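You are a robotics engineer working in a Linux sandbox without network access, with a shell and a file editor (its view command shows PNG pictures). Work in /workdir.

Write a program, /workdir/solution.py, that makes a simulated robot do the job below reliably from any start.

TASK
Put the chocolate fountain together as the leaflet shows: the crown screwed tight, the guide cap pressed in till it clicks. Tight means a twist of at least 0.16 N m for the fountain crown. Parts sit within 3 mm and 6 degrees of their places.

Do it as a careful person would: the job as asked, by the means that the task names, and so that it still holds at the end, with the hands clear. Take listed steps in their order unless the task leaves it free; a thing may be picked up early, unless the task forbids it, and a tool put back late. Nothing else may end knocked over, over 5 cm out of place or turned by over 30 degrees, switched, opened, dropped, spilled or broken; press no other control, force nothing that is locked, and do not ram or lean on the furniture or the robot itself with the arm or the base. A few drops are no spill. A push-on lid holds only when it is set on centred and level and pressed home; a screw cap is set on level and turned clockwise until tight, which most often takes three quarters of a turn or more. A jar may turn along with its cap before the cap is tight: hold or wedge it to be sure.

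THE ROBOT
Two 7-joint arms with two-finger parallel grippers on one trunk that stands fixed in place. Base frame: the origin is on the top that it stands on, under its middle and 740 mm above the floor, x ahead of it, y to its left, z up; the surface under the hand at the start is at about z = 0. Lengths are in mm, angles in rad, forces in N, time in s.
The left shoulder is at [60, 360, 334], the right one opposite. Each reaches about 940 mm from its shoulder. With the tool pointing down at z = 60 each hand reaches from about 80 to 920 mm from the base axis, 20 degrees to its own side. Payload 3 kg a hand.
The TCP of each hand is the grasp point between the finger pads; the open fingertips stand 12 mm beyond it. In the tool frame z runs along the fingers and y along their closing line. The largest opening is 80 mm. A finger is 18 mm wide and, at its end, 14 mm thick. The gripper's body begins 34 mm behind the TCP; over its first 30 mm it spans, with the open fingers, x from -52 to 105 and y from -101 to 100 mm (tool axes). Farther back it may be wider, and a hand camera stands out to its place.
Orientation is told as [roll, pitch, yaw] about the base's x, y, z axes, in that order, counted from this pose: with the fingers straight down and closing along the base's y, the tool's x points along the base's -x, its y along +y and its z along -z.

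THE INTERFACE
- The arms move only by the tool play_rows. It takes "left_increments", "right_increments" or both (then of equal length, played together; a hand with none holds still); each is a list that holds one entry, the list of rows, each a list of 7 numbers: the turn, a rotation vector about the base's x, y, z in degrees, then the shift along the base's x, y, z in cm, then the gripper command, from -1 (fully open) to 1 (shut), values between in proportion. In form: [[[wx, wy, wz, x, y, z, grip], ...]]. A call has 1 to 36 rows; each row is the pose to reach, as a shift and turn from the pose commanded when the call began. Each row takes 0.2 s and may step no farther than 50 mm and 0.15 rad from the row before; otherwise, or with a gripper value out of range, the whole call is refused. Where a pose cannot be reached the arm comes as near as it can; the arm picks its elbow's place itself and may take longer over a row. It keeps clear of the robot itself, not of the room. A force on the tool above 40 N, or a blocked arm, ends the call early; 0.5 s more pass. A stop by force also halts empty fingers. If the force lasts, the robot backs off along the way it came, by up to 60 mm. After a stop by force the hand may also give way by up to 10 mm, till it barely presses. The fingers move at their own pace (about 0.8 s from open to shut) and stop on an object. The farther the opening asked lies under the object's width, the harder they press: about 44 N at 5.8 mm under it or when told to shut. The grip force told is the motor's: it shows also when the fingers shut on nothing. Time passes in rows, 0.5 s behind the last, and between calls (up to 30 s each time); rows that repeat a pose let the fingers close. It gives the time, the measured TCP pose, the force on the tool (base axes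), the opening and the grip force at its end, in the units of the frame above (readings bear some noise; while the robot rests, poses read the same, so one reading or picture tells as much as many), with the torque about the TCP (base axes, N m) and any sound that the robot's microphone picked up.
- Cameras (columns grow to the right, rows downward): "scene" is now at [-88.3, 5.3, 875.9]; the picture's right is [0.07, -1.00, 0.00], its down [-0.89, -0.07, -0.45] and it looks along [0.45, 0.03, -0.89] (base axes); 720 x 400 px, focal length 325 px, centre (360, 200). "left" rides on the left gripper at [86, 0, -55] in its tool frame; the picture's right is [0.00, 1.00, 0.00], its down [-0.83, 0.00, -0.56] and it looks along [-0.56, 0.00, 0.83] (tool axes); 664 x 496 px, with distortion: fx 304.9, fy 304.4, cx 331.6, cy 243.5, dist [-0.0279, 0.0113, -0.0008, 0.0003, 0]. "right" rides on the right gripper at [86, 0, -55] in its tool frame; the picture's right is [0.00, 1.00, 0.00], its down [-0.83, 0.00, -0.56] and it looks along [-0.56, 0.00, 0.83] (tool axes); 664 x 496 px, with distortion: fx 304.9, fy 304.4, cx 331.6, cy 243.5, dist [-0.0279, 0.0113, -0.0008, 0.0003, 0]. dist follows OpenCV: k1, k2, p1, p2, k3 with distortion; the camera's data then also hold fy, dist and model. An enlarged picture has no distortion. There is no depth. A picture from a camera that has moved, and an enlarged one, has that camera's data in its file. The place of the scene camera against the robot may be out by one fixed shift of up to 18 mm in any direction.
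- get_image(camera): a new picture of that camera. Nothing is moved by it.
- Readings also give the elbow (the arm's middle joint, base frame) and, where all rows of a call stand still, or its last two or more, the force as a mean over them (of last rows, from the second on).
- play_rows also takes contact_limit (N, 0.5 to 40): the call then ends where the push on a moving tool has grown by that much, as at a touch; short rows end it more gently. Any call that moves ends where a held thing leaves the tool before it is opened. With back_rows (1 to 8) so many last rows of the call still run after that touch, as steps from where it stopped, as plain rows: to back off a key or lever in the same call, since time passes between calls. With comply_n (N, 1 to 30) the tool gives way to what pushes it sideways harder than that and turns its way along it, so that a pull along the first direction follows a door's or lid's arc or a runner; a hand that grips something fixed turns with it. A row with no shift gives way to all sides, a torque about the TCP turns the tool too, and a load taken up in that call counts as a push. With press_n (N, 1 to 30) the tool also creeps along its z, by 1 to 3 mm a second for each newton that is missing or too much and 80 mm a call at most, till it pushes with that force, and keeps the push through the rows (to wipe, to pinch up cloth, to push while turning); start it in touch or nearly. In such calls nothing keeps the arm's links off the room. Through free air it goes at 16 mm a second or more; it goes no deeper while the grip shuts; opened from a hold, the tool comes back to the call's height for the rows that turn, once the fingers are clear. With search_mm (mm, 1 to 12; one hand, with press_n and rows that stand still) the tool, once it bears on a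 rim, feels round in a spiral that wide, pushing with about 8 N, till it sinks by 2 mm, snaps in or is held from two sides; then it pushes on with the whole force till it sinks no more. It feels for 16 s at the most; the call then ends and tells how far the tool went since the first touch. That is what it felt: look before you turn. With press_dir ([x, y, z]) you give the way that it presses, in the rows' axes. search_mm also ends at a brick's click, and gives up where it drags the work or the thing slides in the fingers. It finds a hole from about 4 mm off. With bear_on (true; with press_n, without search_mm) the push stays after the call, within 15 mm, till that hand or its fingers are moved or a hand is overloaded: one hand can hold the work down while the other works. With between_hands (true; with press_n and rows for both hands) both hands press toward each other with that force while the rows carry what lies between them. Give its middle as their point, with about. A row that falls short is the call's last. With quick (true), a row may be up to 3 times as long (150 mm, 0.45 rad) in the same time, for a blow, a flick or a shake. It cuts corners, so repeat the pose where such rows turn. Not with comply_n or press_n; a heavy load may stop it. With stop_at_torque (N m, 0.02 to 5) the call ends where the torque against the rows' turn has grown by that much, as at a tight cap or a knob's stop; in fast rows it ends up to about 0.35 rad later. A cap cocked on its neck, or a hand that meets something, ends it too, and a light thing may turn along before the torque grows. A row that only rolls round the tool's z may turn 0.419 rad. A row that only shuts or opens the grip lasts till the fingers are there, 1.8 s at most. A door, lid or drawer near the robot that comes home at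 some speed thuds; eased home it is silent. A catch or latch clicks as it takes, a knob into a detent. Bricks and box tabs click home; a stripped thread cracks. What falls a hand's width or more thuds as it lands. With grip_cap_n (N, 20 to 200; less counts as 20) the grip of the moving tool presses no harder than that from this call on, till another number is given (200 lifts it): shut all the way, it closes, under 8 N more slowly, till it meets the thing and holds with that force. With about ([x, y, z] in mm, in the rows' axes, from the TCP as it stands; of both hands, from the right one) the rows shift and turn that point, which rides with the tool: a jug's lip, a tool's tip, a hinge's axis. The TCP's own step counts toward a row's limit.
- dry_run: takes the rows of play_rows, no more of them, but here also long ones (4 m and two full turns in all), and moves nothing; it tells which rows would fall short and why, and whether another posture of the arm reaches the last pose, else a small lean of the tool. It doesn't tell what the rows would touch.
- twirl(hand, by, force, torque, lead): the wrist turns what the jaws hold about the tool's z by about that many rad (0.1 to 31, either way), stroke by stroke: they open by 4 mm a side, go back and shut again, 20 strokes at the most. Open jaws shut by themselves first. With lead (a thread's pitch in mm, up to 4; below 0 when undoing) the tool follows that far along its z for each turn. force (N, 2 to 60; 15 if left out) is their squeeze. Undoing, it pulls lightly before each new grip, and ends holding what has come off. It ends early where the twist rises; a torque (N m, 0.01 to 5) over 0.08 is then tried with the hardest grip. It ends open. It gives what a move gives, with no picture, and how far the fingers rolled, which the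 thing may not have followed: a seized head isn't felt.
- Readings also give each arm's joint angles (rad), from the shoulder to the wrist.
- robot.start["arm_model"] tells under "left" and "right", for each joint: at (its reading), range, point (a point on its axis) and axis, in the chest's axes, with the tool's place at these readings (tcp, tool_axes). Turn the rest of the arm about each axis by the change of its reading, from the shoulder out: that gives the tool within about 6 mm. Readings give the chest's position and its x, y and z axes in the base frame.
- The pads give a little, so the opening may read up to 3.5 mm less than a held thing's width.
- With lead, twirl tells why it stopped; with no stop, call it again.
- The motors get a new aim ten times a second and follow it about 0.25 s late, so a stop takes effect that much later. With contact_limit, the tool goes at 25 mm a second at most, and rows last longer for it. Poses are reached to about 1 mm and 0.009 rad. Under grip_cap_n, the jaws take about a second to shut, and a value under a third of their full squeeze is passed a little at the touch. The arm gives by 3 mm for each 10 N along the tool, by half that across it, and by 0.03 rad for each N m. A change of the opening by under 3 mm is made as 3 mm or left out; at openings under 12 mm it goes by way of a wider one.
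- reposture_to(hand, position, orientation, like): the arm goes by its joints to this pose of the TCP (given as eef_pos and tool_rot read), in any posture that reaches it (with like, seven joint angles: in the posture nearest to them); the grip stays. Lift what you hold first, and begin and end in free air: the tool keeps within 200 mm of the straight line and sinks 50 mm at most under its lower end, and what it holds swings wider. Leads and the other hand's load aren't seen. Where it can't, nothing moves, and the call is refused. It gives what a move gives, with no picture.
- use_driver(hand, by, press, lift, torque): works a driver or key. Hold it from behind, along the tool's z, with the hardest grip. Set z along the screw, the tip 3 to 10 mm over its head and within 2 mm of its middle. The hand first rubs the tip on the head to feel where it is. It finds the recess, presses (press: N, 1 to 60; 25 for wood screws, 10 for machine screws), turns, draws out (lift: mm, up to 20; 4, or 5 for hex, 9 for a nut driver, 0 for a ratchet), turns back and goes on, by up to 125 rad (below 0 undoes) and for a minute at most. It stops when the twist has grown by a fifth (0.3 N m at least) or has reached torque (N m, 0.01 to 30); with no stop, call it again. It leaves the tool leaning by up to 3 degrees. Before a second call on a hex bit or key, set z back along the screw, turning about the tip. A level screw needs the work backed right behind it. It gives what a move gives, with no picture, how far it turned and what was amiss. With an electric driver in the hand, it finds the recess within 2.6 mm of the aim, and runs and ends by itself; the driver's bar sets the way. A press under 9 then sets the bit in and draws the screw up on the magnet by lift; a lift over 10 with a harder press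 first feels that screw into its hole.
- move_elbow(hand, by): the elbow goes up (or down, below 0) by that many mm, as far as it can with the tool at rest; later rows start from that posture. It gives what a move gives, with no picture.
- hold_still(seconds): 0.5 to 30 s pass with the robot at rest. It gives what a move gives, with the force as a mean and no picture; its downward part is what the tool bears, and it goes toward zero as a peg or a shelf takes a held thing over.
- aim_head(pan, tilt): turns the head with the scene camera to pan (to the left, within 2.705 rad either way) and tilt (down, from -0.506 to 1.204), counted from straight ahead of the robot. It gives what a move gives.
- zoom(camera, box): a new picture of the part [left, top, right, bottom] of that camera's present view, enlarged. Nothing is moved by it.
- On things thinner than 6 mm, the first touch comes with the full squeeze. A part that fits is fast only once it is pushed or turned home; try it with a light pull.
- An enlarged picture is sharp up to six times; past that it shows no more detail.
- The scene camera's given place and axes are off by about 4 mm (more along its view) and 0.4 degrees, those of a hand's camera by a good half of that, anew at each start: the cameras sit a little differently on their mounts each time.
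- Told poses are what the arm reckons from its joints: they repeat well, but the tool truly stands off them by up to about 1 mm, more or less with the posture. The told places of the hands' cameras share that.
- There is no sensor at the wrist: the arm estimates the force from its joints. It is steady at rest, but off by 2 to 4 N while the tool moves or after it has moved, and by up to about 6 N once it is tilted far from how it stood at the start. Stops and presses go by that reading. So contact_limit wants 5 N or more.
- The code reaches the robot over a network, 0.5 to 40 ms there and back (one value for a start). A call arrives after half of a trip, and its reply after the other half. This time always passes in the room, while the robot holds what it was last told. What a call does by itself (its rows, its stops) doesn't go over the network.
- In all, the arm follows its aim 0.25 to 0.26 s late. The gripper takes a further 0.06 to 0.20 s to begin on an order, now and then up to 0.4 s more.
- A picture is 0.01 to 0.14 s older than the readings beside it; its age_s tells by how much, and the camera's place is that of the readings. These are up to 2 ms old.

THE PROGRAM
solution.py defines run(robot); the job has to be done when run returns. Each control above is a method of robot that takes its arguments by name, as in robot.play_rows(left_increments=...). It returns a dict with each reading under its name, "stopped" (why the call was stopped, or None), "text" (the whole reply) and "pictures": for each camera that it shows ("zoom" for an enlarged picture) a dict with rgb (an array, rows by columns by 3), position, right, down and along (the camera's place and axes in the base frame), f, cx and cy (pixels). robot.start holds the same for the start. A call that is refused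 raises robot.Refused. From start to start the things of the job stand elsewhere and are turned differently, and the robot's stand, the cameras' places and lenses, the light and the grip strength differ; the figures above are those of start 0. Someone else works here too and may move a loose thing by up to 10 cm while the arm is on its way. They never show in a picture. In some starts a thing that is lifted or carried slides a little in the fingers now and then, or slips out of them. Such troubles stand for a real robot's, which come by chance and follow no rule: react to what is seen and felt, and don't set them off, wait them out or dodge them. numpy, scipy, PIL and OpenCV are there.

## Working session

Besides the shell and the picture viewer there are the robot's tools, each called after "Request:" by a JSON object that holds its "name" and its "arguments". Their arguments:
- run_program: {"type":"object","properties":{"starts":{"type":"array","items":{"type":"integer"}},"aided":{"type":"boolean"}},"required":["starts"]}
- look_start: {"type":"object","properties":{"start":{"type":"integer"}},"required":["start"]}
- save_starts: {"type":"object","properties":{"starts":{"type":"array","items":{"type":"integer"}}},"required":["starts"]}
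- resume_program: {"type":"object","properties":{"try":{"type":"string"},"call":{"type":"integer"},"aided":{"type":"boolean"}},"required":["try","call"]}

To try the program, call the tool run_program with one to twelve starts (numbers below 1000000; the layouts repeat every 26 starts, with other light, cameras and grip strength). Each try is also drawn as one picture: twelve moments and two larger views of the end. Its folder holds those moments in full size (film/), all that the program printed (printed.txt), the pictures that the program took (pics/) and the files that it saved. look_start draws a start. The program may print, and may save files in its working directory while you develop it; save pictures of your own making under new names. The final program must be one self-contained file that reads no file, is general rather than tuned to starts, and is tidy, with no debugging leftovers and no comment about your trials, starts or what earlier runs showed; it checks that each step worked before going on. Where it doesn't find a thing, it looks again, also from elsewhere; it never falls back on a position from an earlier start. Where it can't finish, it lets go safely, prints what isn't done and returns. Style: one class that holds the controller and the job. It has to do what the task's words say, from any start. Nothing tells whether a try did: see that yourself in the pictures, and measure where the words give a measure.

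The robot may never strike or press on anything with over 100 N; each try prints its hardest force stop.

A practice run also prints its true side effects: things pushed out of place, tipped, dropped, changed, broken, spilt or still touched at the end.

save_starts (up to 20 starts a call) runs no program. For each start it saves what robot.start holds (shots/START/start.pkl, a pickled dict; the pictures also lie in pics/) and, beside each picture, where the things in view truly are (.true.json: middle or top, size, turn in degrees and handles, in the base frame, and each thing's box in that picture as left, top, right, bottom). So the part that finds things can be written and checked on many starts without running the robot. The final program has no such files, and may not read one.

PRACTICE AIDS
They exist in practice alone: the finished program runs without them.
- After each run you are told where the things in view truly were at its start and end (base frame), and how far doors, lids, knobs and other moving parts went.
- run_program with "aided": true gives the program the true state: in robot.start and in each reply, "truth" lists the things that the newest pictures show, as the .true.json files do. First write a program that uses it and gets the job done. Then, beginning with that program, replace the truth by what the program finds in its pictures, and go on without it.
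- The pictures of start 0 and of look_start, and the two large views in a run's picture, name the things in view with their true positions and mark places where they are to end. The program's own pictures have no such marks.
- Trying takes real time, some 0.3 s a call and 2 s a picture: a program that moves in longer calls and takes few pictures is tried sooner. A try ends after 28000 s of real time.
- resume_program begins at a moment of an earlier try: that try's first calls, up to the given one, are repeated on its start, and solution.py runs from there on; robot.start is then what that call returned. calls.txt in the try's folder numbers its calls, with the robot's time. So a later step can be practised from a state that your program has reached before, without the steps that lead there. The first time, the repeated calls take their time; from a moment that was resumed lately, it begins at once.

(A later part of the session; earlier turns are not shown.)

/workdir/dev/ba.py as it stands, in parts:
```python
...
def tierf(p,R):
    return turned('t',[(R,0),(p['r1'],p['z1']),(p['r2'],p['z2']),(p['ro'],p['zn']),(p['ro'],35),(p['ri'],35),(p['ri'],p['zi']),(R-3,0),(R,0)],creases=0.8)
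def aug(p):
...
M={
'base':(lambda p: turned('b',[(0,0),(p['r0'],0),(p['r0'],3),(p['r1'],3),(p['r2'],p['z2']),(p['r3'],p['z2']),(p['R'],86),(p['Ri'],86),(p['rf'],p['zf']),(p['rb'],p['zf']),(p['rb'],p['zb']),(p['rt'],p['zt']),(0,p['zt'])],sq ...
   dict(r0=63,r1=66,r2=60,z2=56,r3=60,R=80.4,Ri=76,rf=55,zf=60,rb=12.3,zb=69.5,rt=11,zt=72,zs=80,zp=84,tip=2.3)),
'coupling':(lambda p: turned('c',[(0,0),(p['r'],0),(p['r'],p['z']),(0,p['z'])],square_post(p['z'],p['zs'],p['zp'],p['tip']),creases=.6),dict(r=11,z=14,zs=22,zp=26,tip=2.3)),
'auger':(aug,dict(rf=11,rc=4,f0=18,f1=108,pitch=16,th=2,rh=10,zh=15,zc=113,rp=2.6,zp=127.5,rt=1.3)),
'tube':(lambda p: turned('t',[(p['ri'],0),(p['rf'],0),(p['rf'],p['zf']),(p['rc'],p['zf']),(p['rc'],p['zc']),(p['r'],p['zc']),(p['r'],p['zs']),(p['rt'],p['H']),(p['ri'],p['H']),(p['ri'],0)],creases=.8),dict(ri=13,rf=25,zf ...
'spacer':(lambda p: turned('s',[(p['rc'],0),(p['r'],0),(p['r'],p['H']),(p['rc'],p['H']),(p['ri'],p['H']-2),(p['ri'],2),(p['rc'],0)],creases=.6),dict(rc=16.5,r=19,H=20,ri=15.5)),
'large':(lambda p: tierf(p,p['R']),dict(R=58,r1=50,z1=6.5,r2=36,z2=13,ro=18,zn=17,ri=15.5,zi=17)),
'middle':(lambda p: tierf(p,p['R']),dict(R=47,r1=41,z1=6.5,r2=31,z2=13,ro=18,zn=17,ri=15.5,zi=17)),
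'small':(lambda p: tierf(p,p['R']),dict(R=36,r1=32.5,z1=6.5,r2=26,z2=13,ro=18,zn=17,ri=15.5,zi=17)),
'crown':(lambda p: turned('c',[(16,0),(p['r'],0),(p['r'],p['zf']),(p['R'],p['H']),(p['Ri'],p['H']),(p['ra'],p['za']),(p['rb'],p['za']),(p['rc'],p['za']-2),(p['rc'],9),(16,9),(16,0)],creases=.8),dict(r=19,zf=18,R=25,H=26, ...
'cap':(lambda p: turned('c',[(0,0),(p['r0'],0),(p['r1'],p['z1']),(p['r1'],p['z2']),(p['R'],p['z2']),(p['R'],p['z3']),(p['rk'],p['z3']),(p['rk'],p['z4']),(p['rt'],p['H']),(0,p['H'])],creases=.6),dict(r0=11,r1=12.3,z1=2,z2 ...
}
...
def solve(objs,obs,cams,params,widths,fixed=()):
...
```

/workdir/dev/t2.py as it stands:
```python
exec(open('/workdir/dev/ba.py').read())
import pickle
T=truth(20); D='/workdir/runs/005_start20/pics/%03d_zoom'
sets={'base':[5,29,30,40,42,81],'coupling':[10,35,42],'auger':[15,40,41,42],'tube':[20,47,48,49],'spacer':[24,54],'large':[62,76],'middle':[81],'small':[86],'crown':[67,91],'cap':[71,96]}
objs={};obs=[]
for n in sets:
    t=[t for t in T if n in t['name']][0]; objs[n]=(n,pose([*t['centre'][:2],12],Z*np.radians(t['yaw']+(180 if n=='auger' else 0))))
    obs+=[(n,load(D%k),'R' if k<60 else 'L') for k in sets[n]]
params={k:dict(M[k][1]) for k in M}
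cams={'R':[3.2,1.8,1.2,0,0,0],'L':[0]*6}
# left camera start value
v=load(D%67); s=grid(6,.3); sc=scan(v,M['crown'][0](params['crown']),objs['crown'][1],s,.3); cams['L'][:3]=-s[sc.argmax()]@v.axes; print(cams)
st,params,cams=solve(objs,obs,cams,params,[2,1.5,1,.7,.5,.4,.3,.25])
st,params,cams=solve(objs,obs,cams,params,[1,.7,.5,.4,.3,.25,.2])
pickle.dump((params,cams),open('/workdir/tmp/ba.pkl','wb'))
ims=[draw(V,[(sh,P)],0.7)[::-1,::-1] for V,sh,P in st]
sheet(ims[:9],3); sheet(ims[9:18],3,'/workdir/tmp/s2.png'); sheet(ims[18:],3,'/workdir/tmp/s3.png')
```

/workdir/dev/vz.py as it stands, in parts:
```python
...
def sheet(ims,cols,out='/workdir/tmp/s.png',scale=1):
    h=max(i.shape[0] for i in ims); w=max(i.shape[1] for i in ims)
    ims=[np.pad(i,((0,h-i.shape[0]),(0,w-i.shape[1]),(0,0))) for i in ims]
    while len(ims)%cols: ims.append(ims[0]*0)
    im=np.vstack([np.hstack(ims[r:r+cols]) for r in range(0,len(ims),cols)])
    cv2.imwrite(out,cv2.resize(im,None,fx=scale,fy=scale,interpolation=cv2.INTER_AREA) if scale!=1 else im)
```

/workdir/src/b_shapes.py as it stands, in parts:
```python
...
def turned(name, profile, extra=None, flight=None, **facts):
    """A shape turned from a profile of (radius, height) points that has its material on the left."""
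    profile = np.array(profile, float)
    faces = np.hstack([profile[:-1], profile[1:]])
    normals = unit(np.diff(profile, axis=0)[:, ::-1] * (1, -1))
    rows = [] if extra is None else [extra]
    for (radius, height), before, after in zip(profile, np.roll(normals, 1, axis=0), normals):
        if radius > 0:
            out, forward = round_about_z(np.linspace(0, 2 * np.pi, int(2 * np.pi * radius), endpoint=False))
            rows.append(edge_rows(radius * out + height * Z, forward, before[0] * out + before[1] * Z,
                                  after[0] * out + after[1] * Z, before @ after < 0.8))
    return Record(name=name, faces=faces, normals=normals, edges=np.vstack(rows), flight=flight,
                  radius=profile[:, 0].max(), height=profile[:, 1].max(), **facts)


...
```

View /workdir/tmp/s2.png

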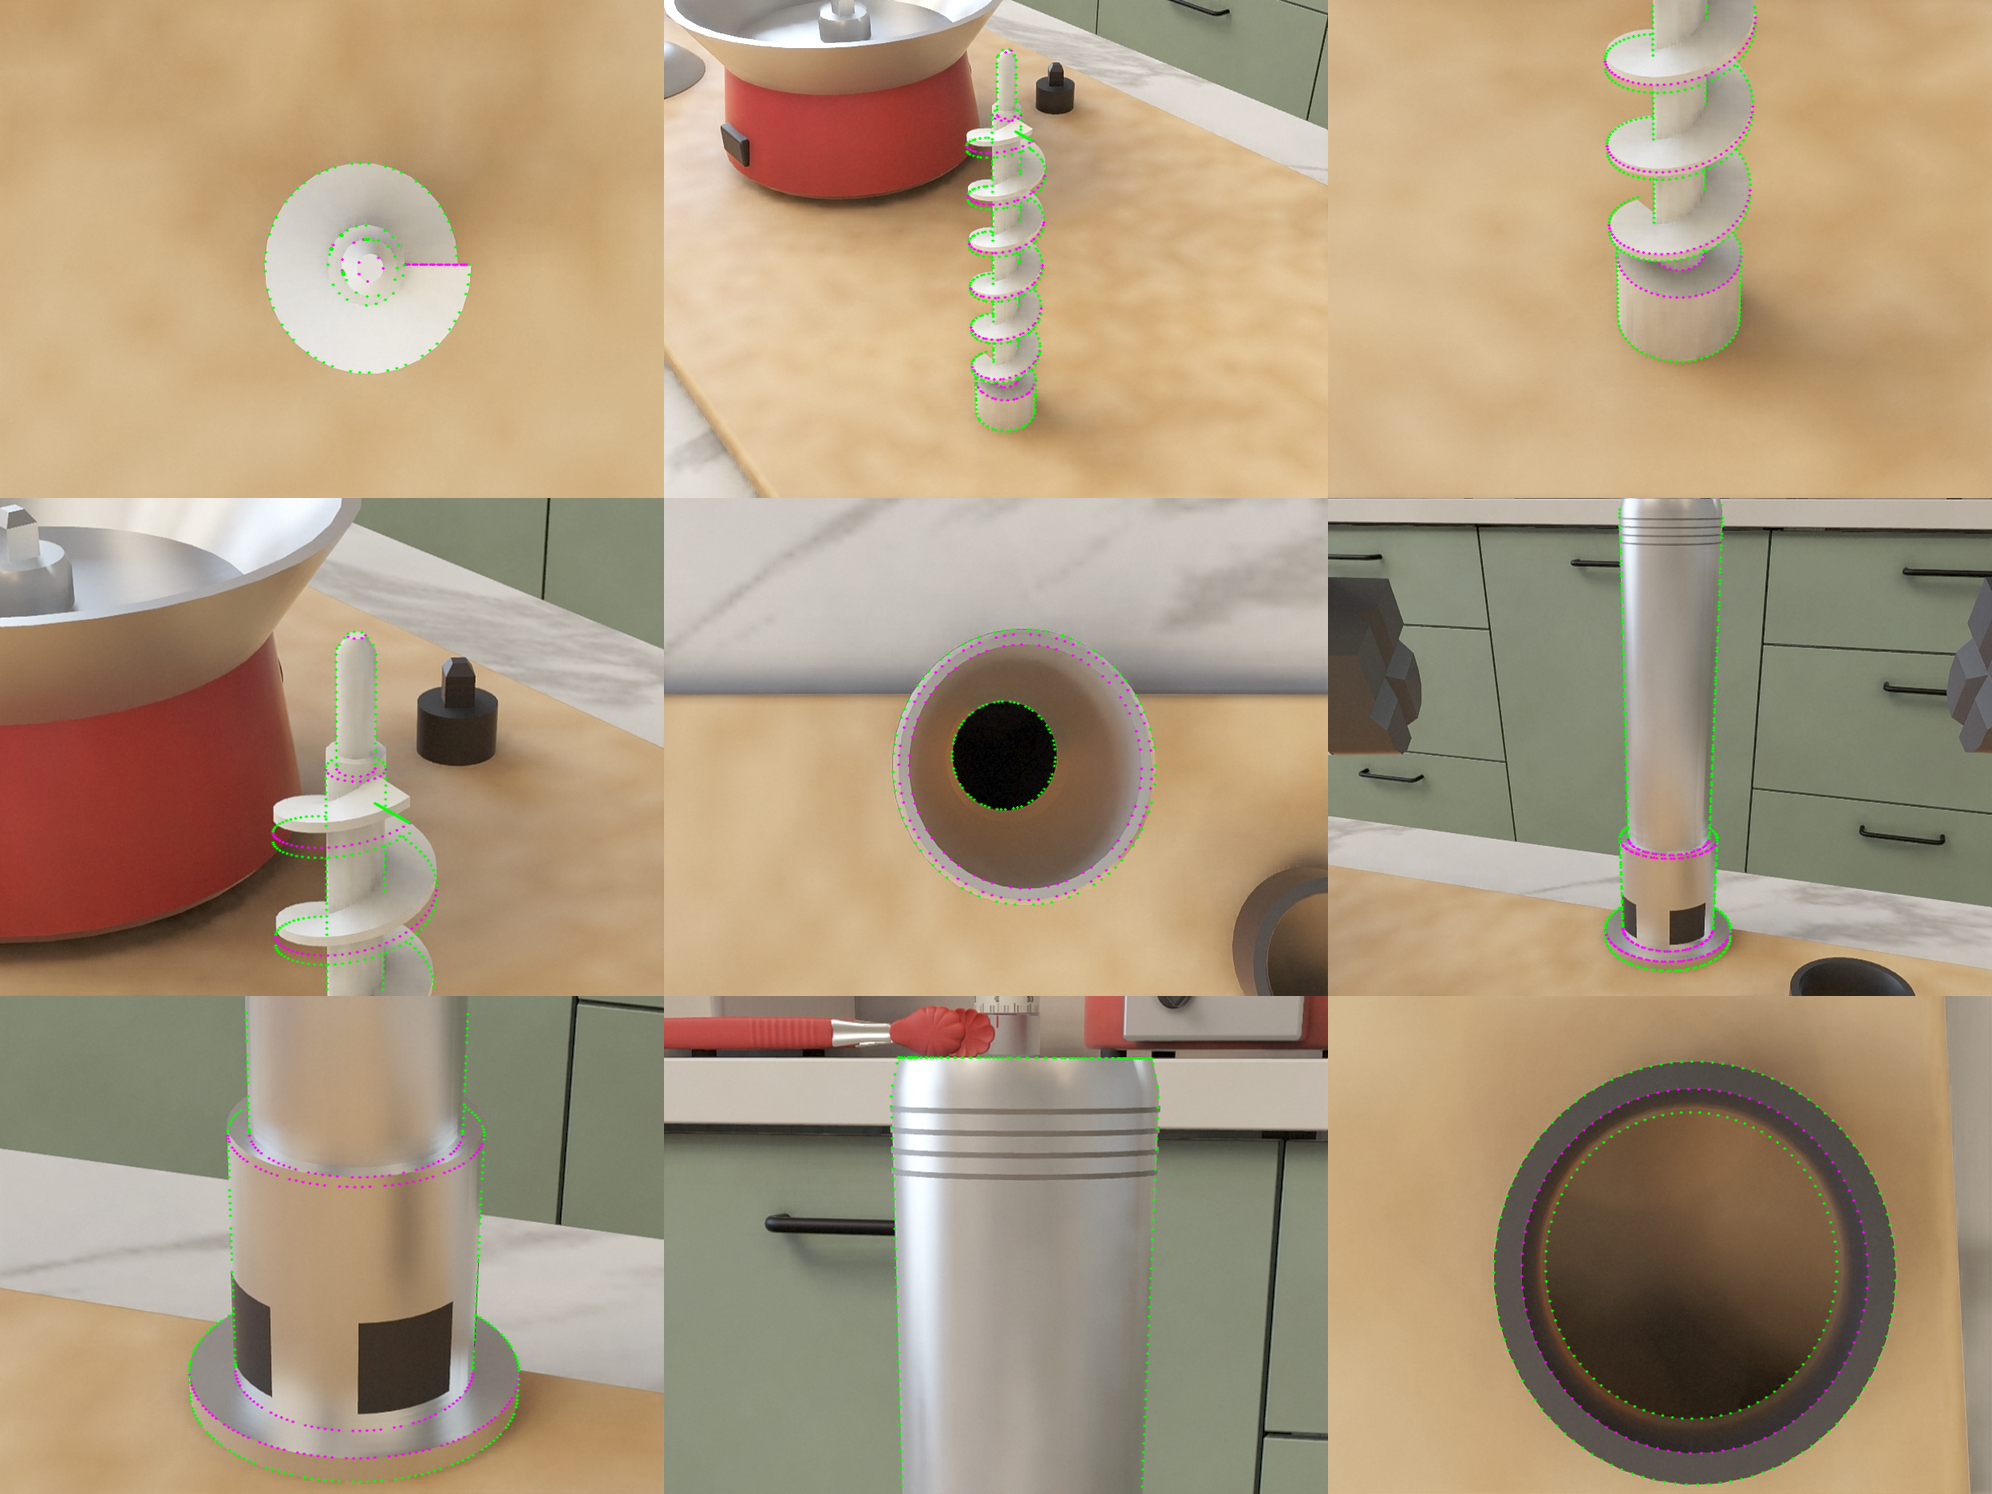

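View /workdir/tmp/s3.png

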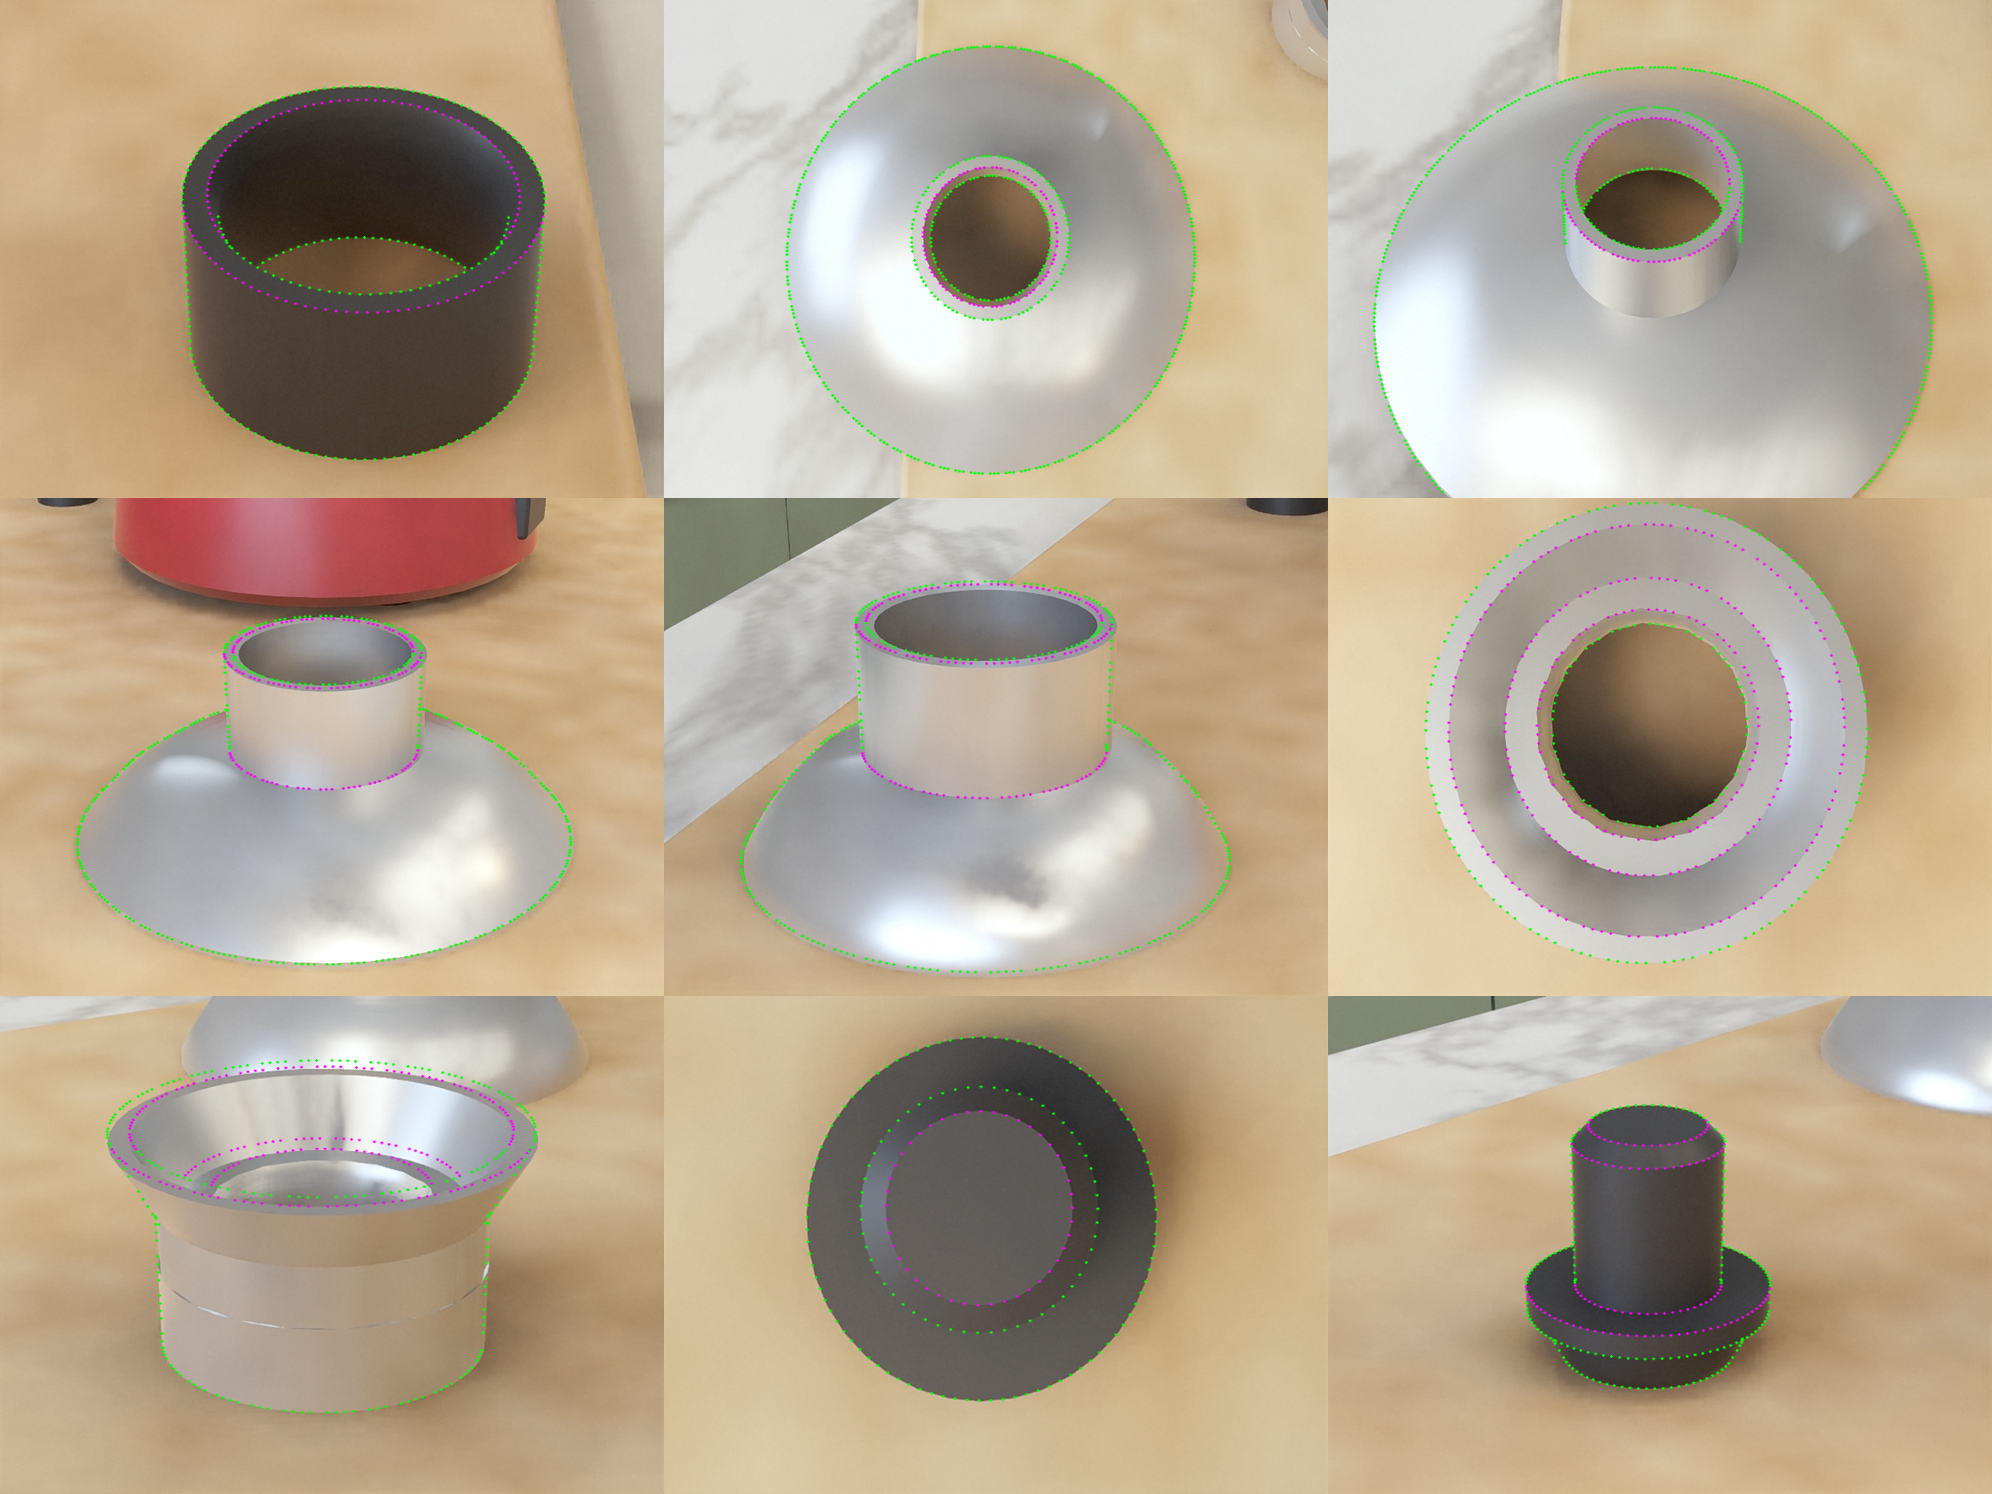

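```bash
cd /workdir; sed -i 's/before @ after < 0.8))/before @ after < 0.85))/' src/b_shapes.py; python3 - <<'EOF'
p='dev/ba.py'; s=open(p).read()
s=s.replace("[(R,0),(p['r1'],p['z1']),(p['r2'],p['z2']),(p['ro'],p['zn']),(p['ro'],35),(p['ri'],35),(p['ri'],p['zi']),(R-3,0),(R,0)]","[(R,p['z0']),(p['r1'],p['z1']),(p['r2'],p['z2']),(p['ro'],p['zn']),(p['ro'],p['H']),(p['ri'],p['H']),(p['ri'],p['zi']),(R-3,1.5),(R,p['z0'])]")
s=s.replace("ro=18,zn=17,ri=15.5,zi=17","ro=17.95,zn=17,ri=15.3,zi=18,z0=0.5,H=35")
s=s.replace("rf=11,rc=4,f0=18,f1=108,pitch=16,th=2,rh=10,zh=15,zc=113,rp=2.6,zp=127.5,rt=1.3","rf=11,rc=4,f0=18,f1=111,pitch=17,th=2,rh=10,zh=14,zc=114,rp=2.5,zp=127.5,rt=1.2")
s=s.replace("r=19,zf=18,R=25,H=26,Ri=22.5,ra=17,za=18,rb=13.7,rc=12.5","r=19.7,zf=18,R=24.9,H=26,Ri=22.3,ra=17,za=18,rb=13.2,rc=12.4")
s=s.replace("(p['r2'],p['z2']),(p['r3'],p['z2']),(p['R'],86)","(p['r2'],p['z2']),(p['R'],86)").replace("r0=63,r1=66,r2=60,z2=56,r3=60,R=80.4,Ri=76,rf=55,zf=60,rb=12.3,zb=69.5,rt=11,zt=72,zs=80,zp=84,tip=2.3","r0=64,r1=66,r2=59,z2=56,R=80.2,Ri=75.7,rf=54.9,zf=60,rb=12.45,zb=69,rt=10.95,zt=72,zs=80,zp=83,tip=2")
s=s.replace("[(0,0),(p['r0'],0),(p['r0'],3),(p['r1'],3),","[(0,0),(p['r0'],0),(p['r1'],p['z1']),").replace("r0=64,r1=66,","r0=62,r1=66,z1=4,")
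s=s.replace("(p['rc'],p['zc']),(p['r'],p['zc'])","(p['rc'],p['zc']),(p['r'],p['zd'])").replace("rc=17.5,zc=44,","rc=17.95,zc=42.5,zd=44,")
open(p,'w').write(s)
p='dev/t2.py'; s=open(p).read()
s=s.replace("st,params,cams=solve(objs,obs,cams,params,[2,1.5,1,.7,.5,.4,.3,.25])\nst,params,cams=solve(objs,obs,cams,params,[1,.7,.5,.4,.3,.25,.2])","cams={'R':[2.75,1.3,2.0,.1,.1,0],'L':[-1.5,-1.9,-2.3,0,-.1,-.1]}\nst,params,cams=solve(objs,obs,cams,params,[1,1,.7,.7,.5,.4,.3,.25,.2],fixed=[(k,'H') for k in M])")
s=s.replace("sheet(ims[:9],3); sheet(ims[9:18],3,'/workdir/tmp/s2.png'); sheet(ims[18:],3,'/workdir/tmp/s3.png')","sheet([ims[i] for i in (3,5,11,12,15,21,22,24,20)],3)")
open(p,'w').write(s)
EOF
python3 dev/t2.py
```

```text
{'R': [3.2, 1.8, 1.2, 0, 0, 0], 'L': [np.float64(-2.0846400000000003), np.float64(-2.30763), np.float64(-0.70791), 0, 0, 0]}
bas:0.91 bas:0.89 bas:0.86 bas:0.45 bas:0.74 bas:0.47 cou:0.88 cou:0.91 cou:0.90 aug:0.56 aug:0.75 aug:0.79 aug:0.75 tub:0.97 tub:0.82 tub:0.79 tub:0.96 spa:0.94 spa:0.90 lar:0.96 lar:0.91 mid:0.93 sma:0.61 cro:0.96 cro:0.93 cap:0.88 cap:0.88
base r0=60.91(0.22) r1=65.80(0.08) z1=4.62(0.11) r2=59.19(0.14) z2=55.83(0.13) R=80.29(0.09) Ri=75.72(0.08) rf=54.92(0.08) zf=60.10(0.06) rb=12.46(0.03) zb=68.96(0.22) rt=10.95(0.03) zt=71.94(0.06) zs=79.92(0.06) zp=82.93(0.06) tip=2.01(0.02)
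coupling r=10.92(0.02) z=13.93(0.06) zs=22.91(0.07) zp=25.92(0.07) tip=2.01(0.03)
auger rf=11.05(0.02) rc=3.96(0.02) f0=18.00(1.50) f1=110.29(0.04) pitch=17.08(0.02) th=0.01(0.04) rh=10.00(0.03) zh=14.06(0.09) zc=114.00(0.07) rp=2.54(0.02) zp=127.86(0.23) rt=1.19(0.04)
tube ri=12.89(0.04) rf=24.95(0.03) zf=4.03(0.06) rc=18.00(0.03) zc=42.30(0.19) zd=44.04(0.06) r=14.98(0.02) zs=144.63(0.34) rt=14.04(0.04) H=148.00(0.00)
spacer rc=16.32(0.03) r=18.94(0.03) H=20.00(0.00) ri=15.31(0.03)
large R=57.98(0.09) r1=50.00(1.50) z1=6.50(1.50) r2=36.00(1.50) z2=13.00(1.50) ro=17.99(0.04) zn=17.00(1.50) ri=15.32(0.03) zi=18.52(0.17) z0=0.86(0.11) H=35.00(0.00)
middle R=46.95(0.11) r1=40.96(0.80) z1=6.94(0.65) r2=31.55(1.08) z2=13.27(0.64) ro=17.94(0.05) zn=16.98(0.08) ri=15.28(0.06) zi=18.00(1.50) z0=0.99(0.09) H=35.00(0.00)
small R=36.27(0.14) r1=32.38(0.57) z1=6.43(0.71) r2=25.95(0.47) z2=13.32(0.37) ro=17.62(0.09) zn=16.20(0.10) ri=16.16(0.13) zi=18.00(1.50) z0=0.26(0.15) H=35.00(0.00)
crown r=20.02(0.06) zf=17.98(0.05) R=24.99(0.05) H=26.00(0.00) Ri=22.42(0.05) ra=17.14(0.04) za=17.99(0.05) rb=13.30(0.04) rc=12.38(0.04)
cap r0=10.83(0.14) r1=11.78(0.26) z1=2.04(0.81) z2=6.03(0.08) R=14.98(0.04) z3=8.99(0.06) rk=9.00(0.03) z4=26.99(0.06) rt=6.99(0.03) H=29.00(0.00)
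R [ 2.8   1.33  1.62  0.11  0.14 -0.01]
L [-1.56 -2.2  -2.89 -0.27 -0.06 -0.23]
```

View /workdir/tmp/s.png

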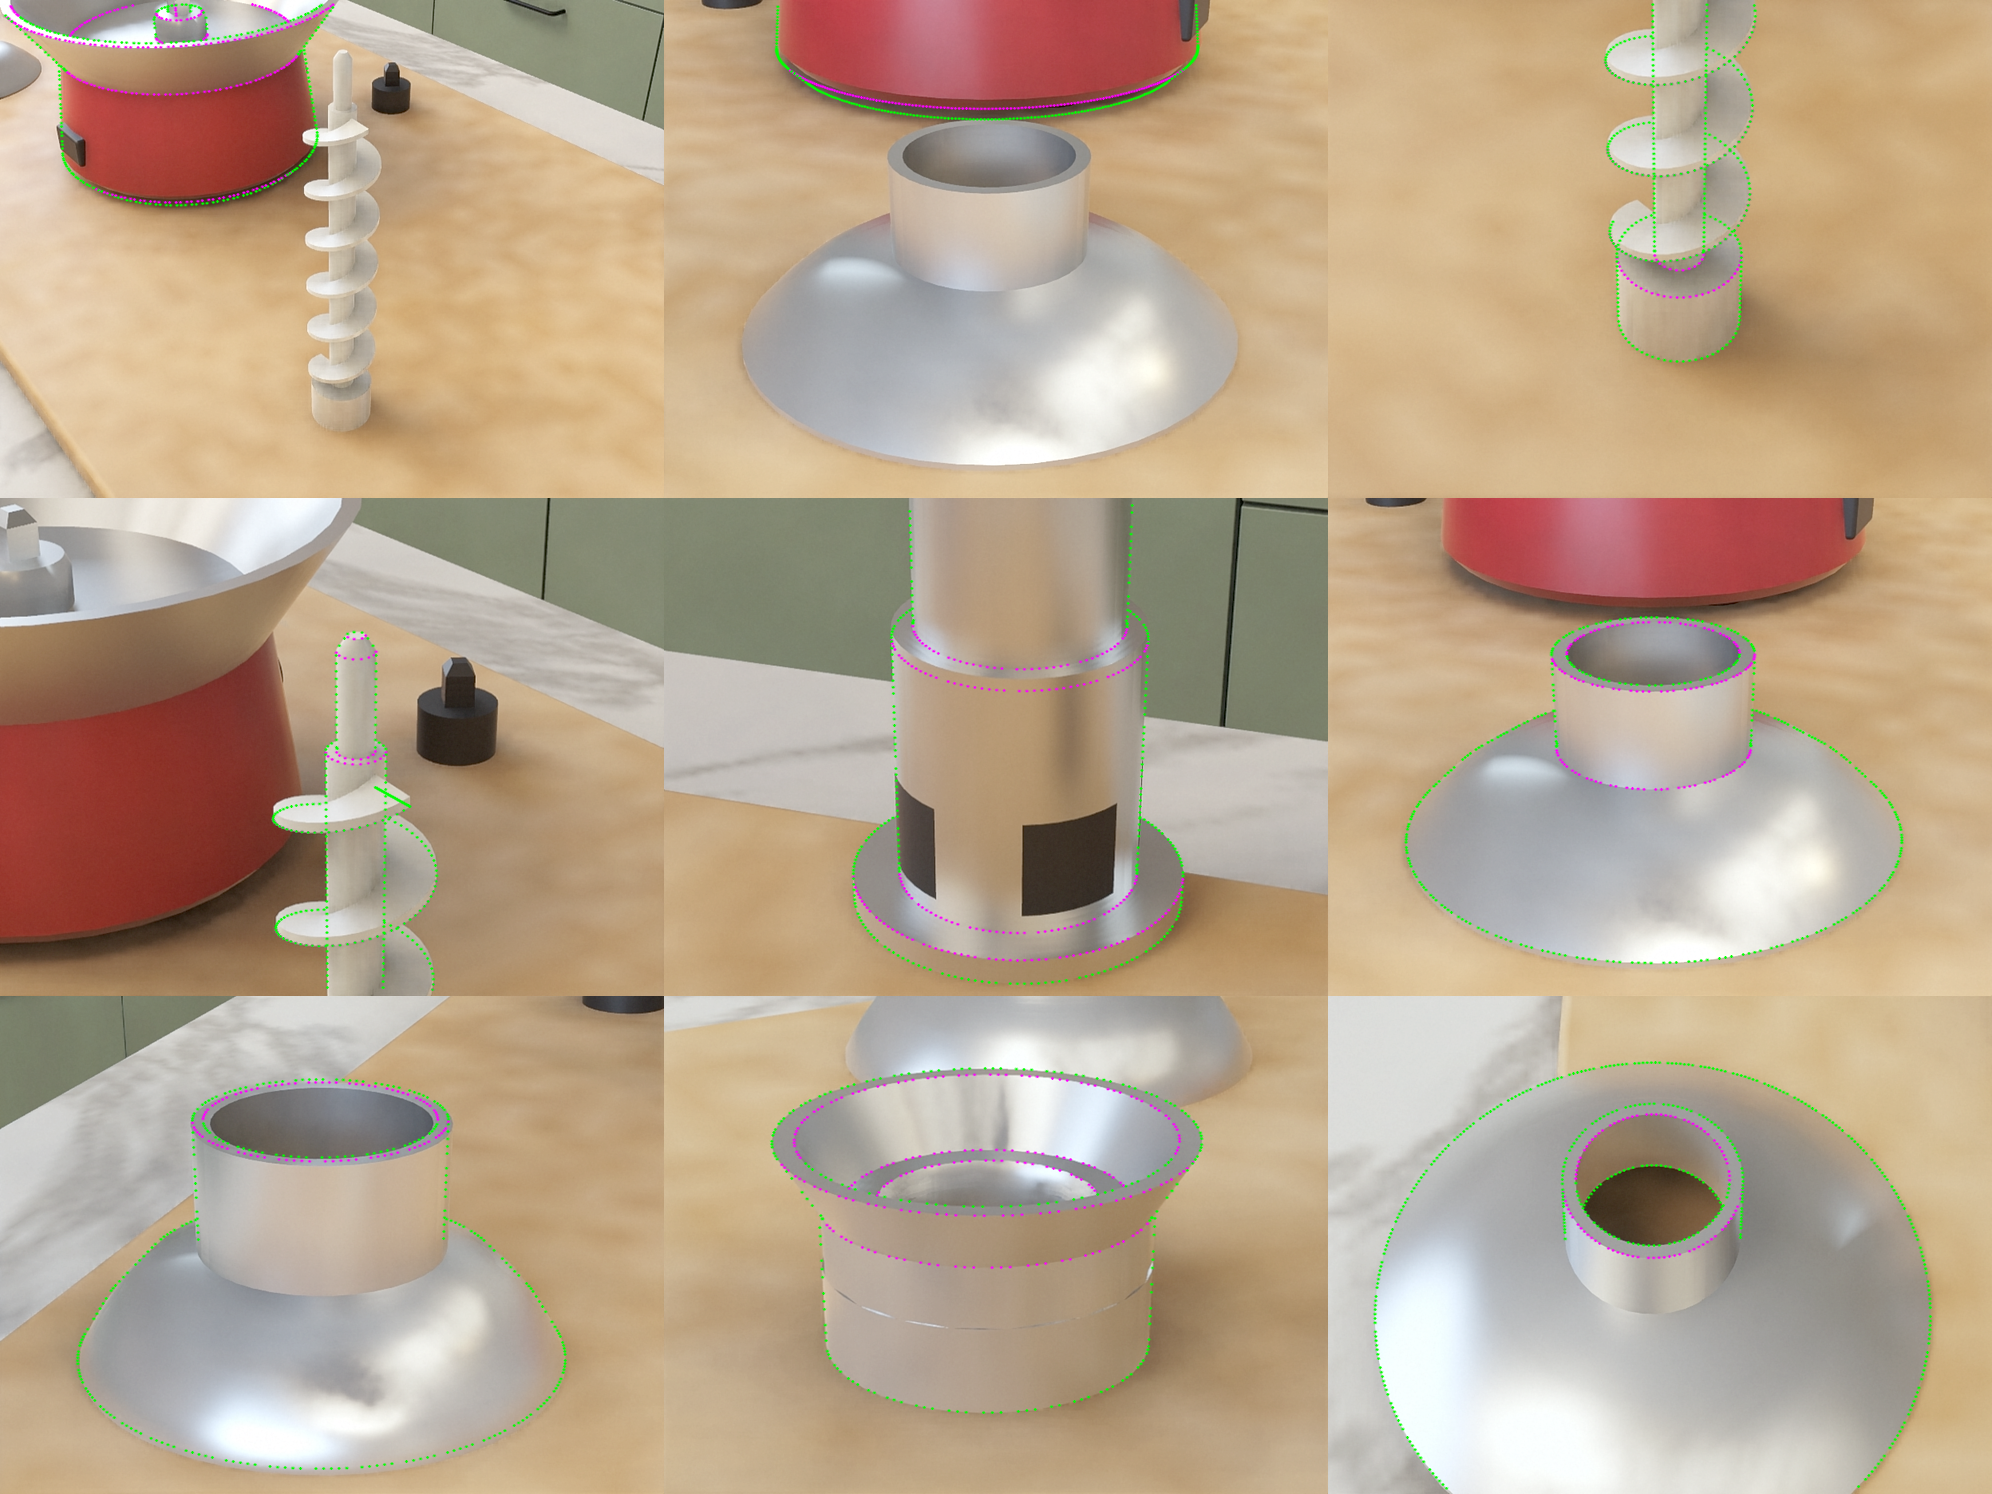

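```bash
cd /workdir; python3 - <<'EOF'
p='dev/ba.py'; s=open(p).read()
s=s.replace("(p['ri'],p['zi']),(R-3,1.5),","(p['ri'],p['zi']),(16.5,14),(R-3,1),")
s=s.replace("ro=17.95,zn=17,ri=15.3,zi=18,z0=0.5,H=35","ro=17.95,zn=17,ri=15.3,zi=18.4,z0=0.9,H=35")
s=s.replace("f0=18,f1=111,pitch=17,th=2","f0=18,f1=112,pitch=17.08,th=2").replace("zc=42.5,zd=44","zc=44,zd=44.01")
s=s.replace("[(0,0),(p['r0'],0),(p['r1'],p['z1']),","[(0,p['z0']),(p['r0'],p['z0']),(p['r1'],p['z1']),").replace("r0=62,r1=66,z1=4,","r0=63.5,z0=3,r1=66,z1=6,")
s=s.replace("R=36,r1=32.5,z1=6.5,r2=26,z2=13,ro=17.95,zn=17,ri=15.3,zi=18.4,z0=0.9,H=35","R=36,r1=32.5,z1=6.5,r2=26,z2=13,ro=17.95,zn=16.7,ri=15.3,zi=18.1,z0=0.7,H=34.7")
open(p,'w').write(s)
p='dev/t2.py'; s=open(p).read()
s=s.replace("fixed=[(k,'H') for k in M]","fixed=[(k,'H') for k in M if k!='small']+[('auger','th')]+[(k,n) for k in('small','middle','large') for n in('ro','ri')]")
s=s.replace("(3,5,11,12,15,21,22,24,20)","(5,11,12,15,22,20)").replace("],3)","],3,scale=0.8)")
open(p,'w').write(s)
EOF
python3 dev/t2.py
```

```text
{'R': [3.2, 1.8, 1.2, 0, 0, 0], 'L': [np.float64(-2.0846400000000003), np.float64(-2.30763), np.float64(-0.70791), 0, 0, 0]}Traceback (most recent call last):
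  File "/workdir/dev/t2.py", line 14, in <module>
    st,params,cams=solve(objs,obs,cams,params,[1,1,.7,.7,.5,.4,.3,.25,.2],fixed=[(k,'H') for k in M if k!='small']+[('auger','th')]+[(k,n) for k in('small','middle','large') for n in('ro','ri')])
                   ~~~~~^^^^^^^^^^^^^^^^^^^^^^^^^^^^^^^^^^^^^^^^^^^^^^^^^^^^^^^^^^^^^^^^^^^^^^^^^^^^^^^^^^^^^^^^^^^^^^^^^^^^^^^^^^^^^^^^^^^^^^^^^^^^^^^^^^^^^^^^^^^^^^^^^^^^^^^^^^^^^^^^^^^^^^^^^^^
  File "<string>", line 43, in solve
  File "<string>", line 36, in build
  File "<string>", line 19, in <lambda>
KeyError: 'z0'
```

View /workdir/tmp/s.png

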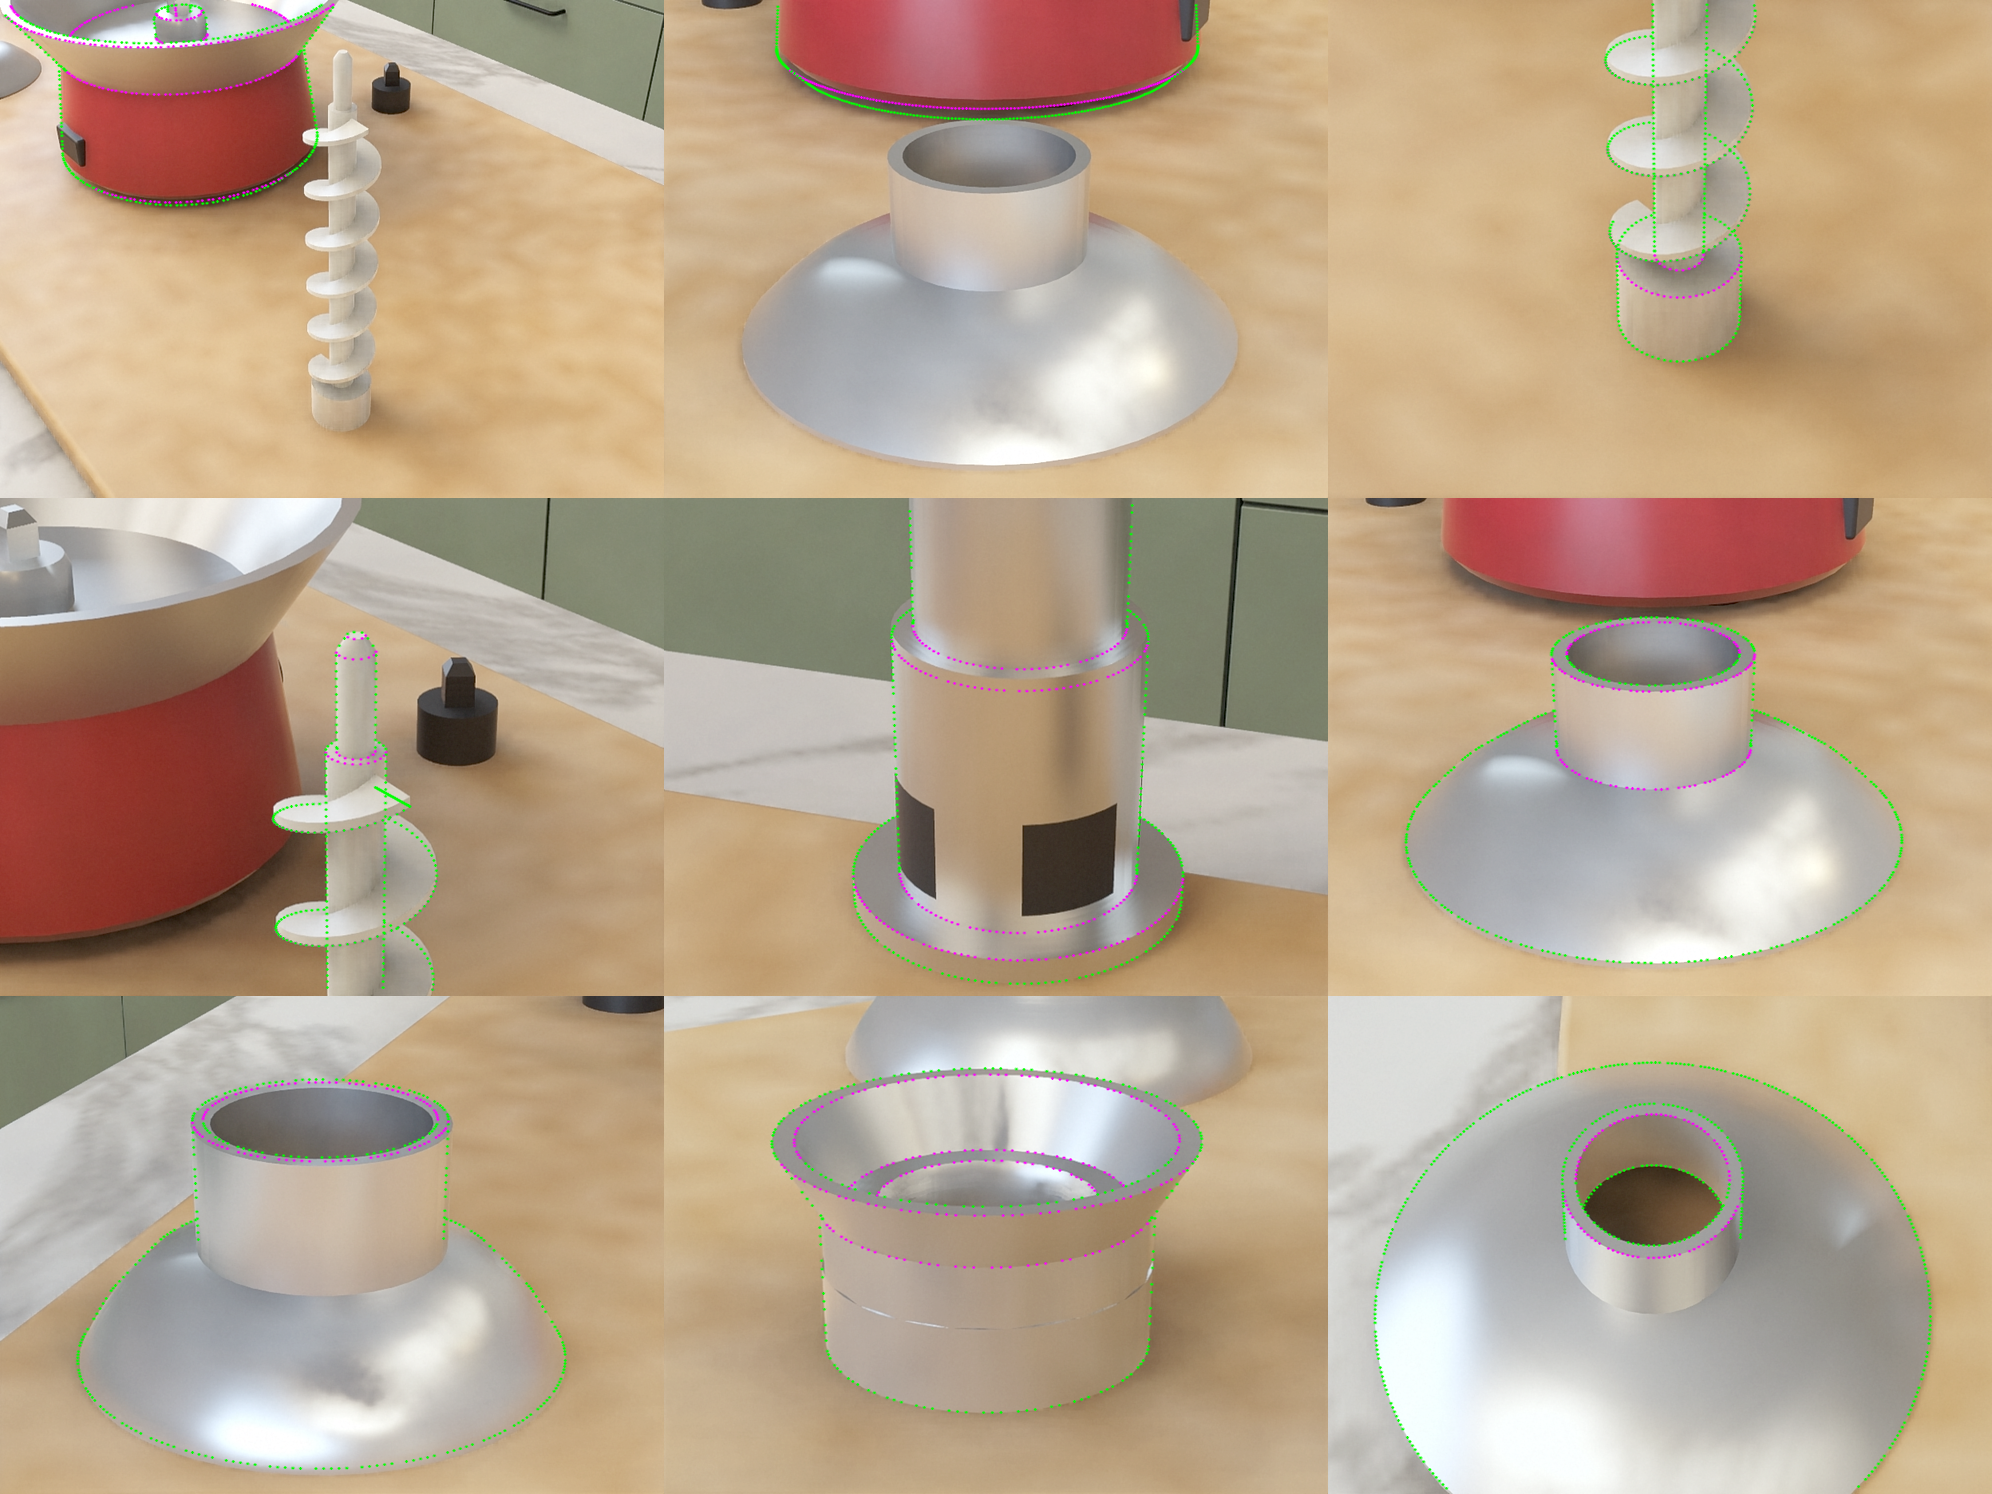

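```bash
cd /workdir; sed -i "s/turned('c',\[(0,p\['z0'\]),(p\['r0'\],p\['z0'\]),/turned('c',[(0,0),(p['r0'],0),/" dev/ba.py; python3 dev/t2.py
```

```text
{'R': [3.2, 1.8, 1.2, 0, 0, 0], 'L': [np.float64(-2.0846400000000003), np.float64(-2.30763), np.float64(-0.70791), 0, 0, 0]}
bas:0.91 bas:0.89 bas:0.88 bas:0.46 bas:0.74 bas:0.94 cou:0.88 cou:0.91 cou:0.90 aug:0.96 aug:0.84 aug:0.81 aug:0.82 tub:0.96 tub:0.89 tub:0.90 tub:0.96 spa:0.94 spa:0.90 lar:0.96 lar:0.86 mid:0.94 sma:0.82 cro:0.96 cro:0.94 cap:0.88 cap:0.89
base r0=62.28(0.19) z0=3.32(0.13) r1=65.76(0.07) z1=7.10(0.10) r2=59.05(0.16) z2=55.74(0.14) R=80.28(0.09) Ri=75.70(0.08) rf=54.91(0.08) zf=60.11(0.06) rb=12.45(0.03) zb=68.96(0.22) rt=10.95(0.03) zt=71.94(0.06) zs=79.93(0.06) zp=82.93(0.06) tip=2.01(0.02)
coupling r=10.92(0.02) z=13.93(0.06) zs=22.90(0.07) zp=25.91(0.07) tip=2.01(0.03)
auger rf=10.96(0.02) rc=3.96(0.02) f0=18.00(1.50) f1=111.71(0.07) pitch=17.09(0.02) th=2.00(0.00) rh=10.00(0.04) zh=14.07(0.10) zc=113.97(0.08) rp=2.54(0.03) zp=127.86(0.36) rt=1.20(0.08)
tube ri=12.89(0.04) rf=24.95(0.03) zf=4.03(0.06) rc=17.97(0.03) zc=44.03(0.06) zd=44.04(0.07) r=14.98(0.02) zs=144.67(0.34) rt=14.05(0.04) H=148.00(0.00)
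spacer rc=16.32(0.03) r=18.94(0.03) H=20.00(0.00) ri=15.31(0.03)
large R=57.90(0.05) r1=50.00(1.50) z1=6.50(1.50) r2=36.00(1.50) z2=13.00(1.50) ro=17.95(0.00) zn=16.96(0.12) ri=15.30(0.00) zi=18.83(0.40) z0=0.92(0.10) H=35.00(0.00)
middle R=46.91(0.07) r1=40.89(0.69) z1=7.00(0.57) r2=31.61(1.06) z2=13.24(0.63) ro=17.95(0.00) zn=17.00(0.07) ri=15.30(0.00) zi=18.40(1.50) z0=1.00(0.06) H=35.00(0.00)
small R=35.88(0.08) r1=32.27(0.52) z1=6.60(0.73) r2=25.79(0.47) z2=13.63(0.51) ro=17.95(0.00) zn=16.62(0.40) ri=15.30(0.00) zi=18.10(1.50) z0=1.00(0.41) H=34.65(0.39)
crown r=20.00(0.06) zf=17.98(0.05) R=24.97(0.05) H=26.00(0.00) Ri=22.41(0.04) ra=17.13(0.04) za=18.00(0.05) rb=13.29(0.05) rc=12.38(0.04)
cap r0=10.78(0.13) r1=11.76(0.26) z1=2.02(0.83) z2=6.05(0.07) R=14.97(0.04) z3=9.00(0.06) rk=8.99(0.03) z4=26.99(0.06) rt=6.99(0.03) H=29.00(0.00)
R [ 2.74  1.27  1.57  0.1   0.14 -0.02]
L [-1.53 -2.23 -2.69 -0.29  0.01 -0.3 ]
```

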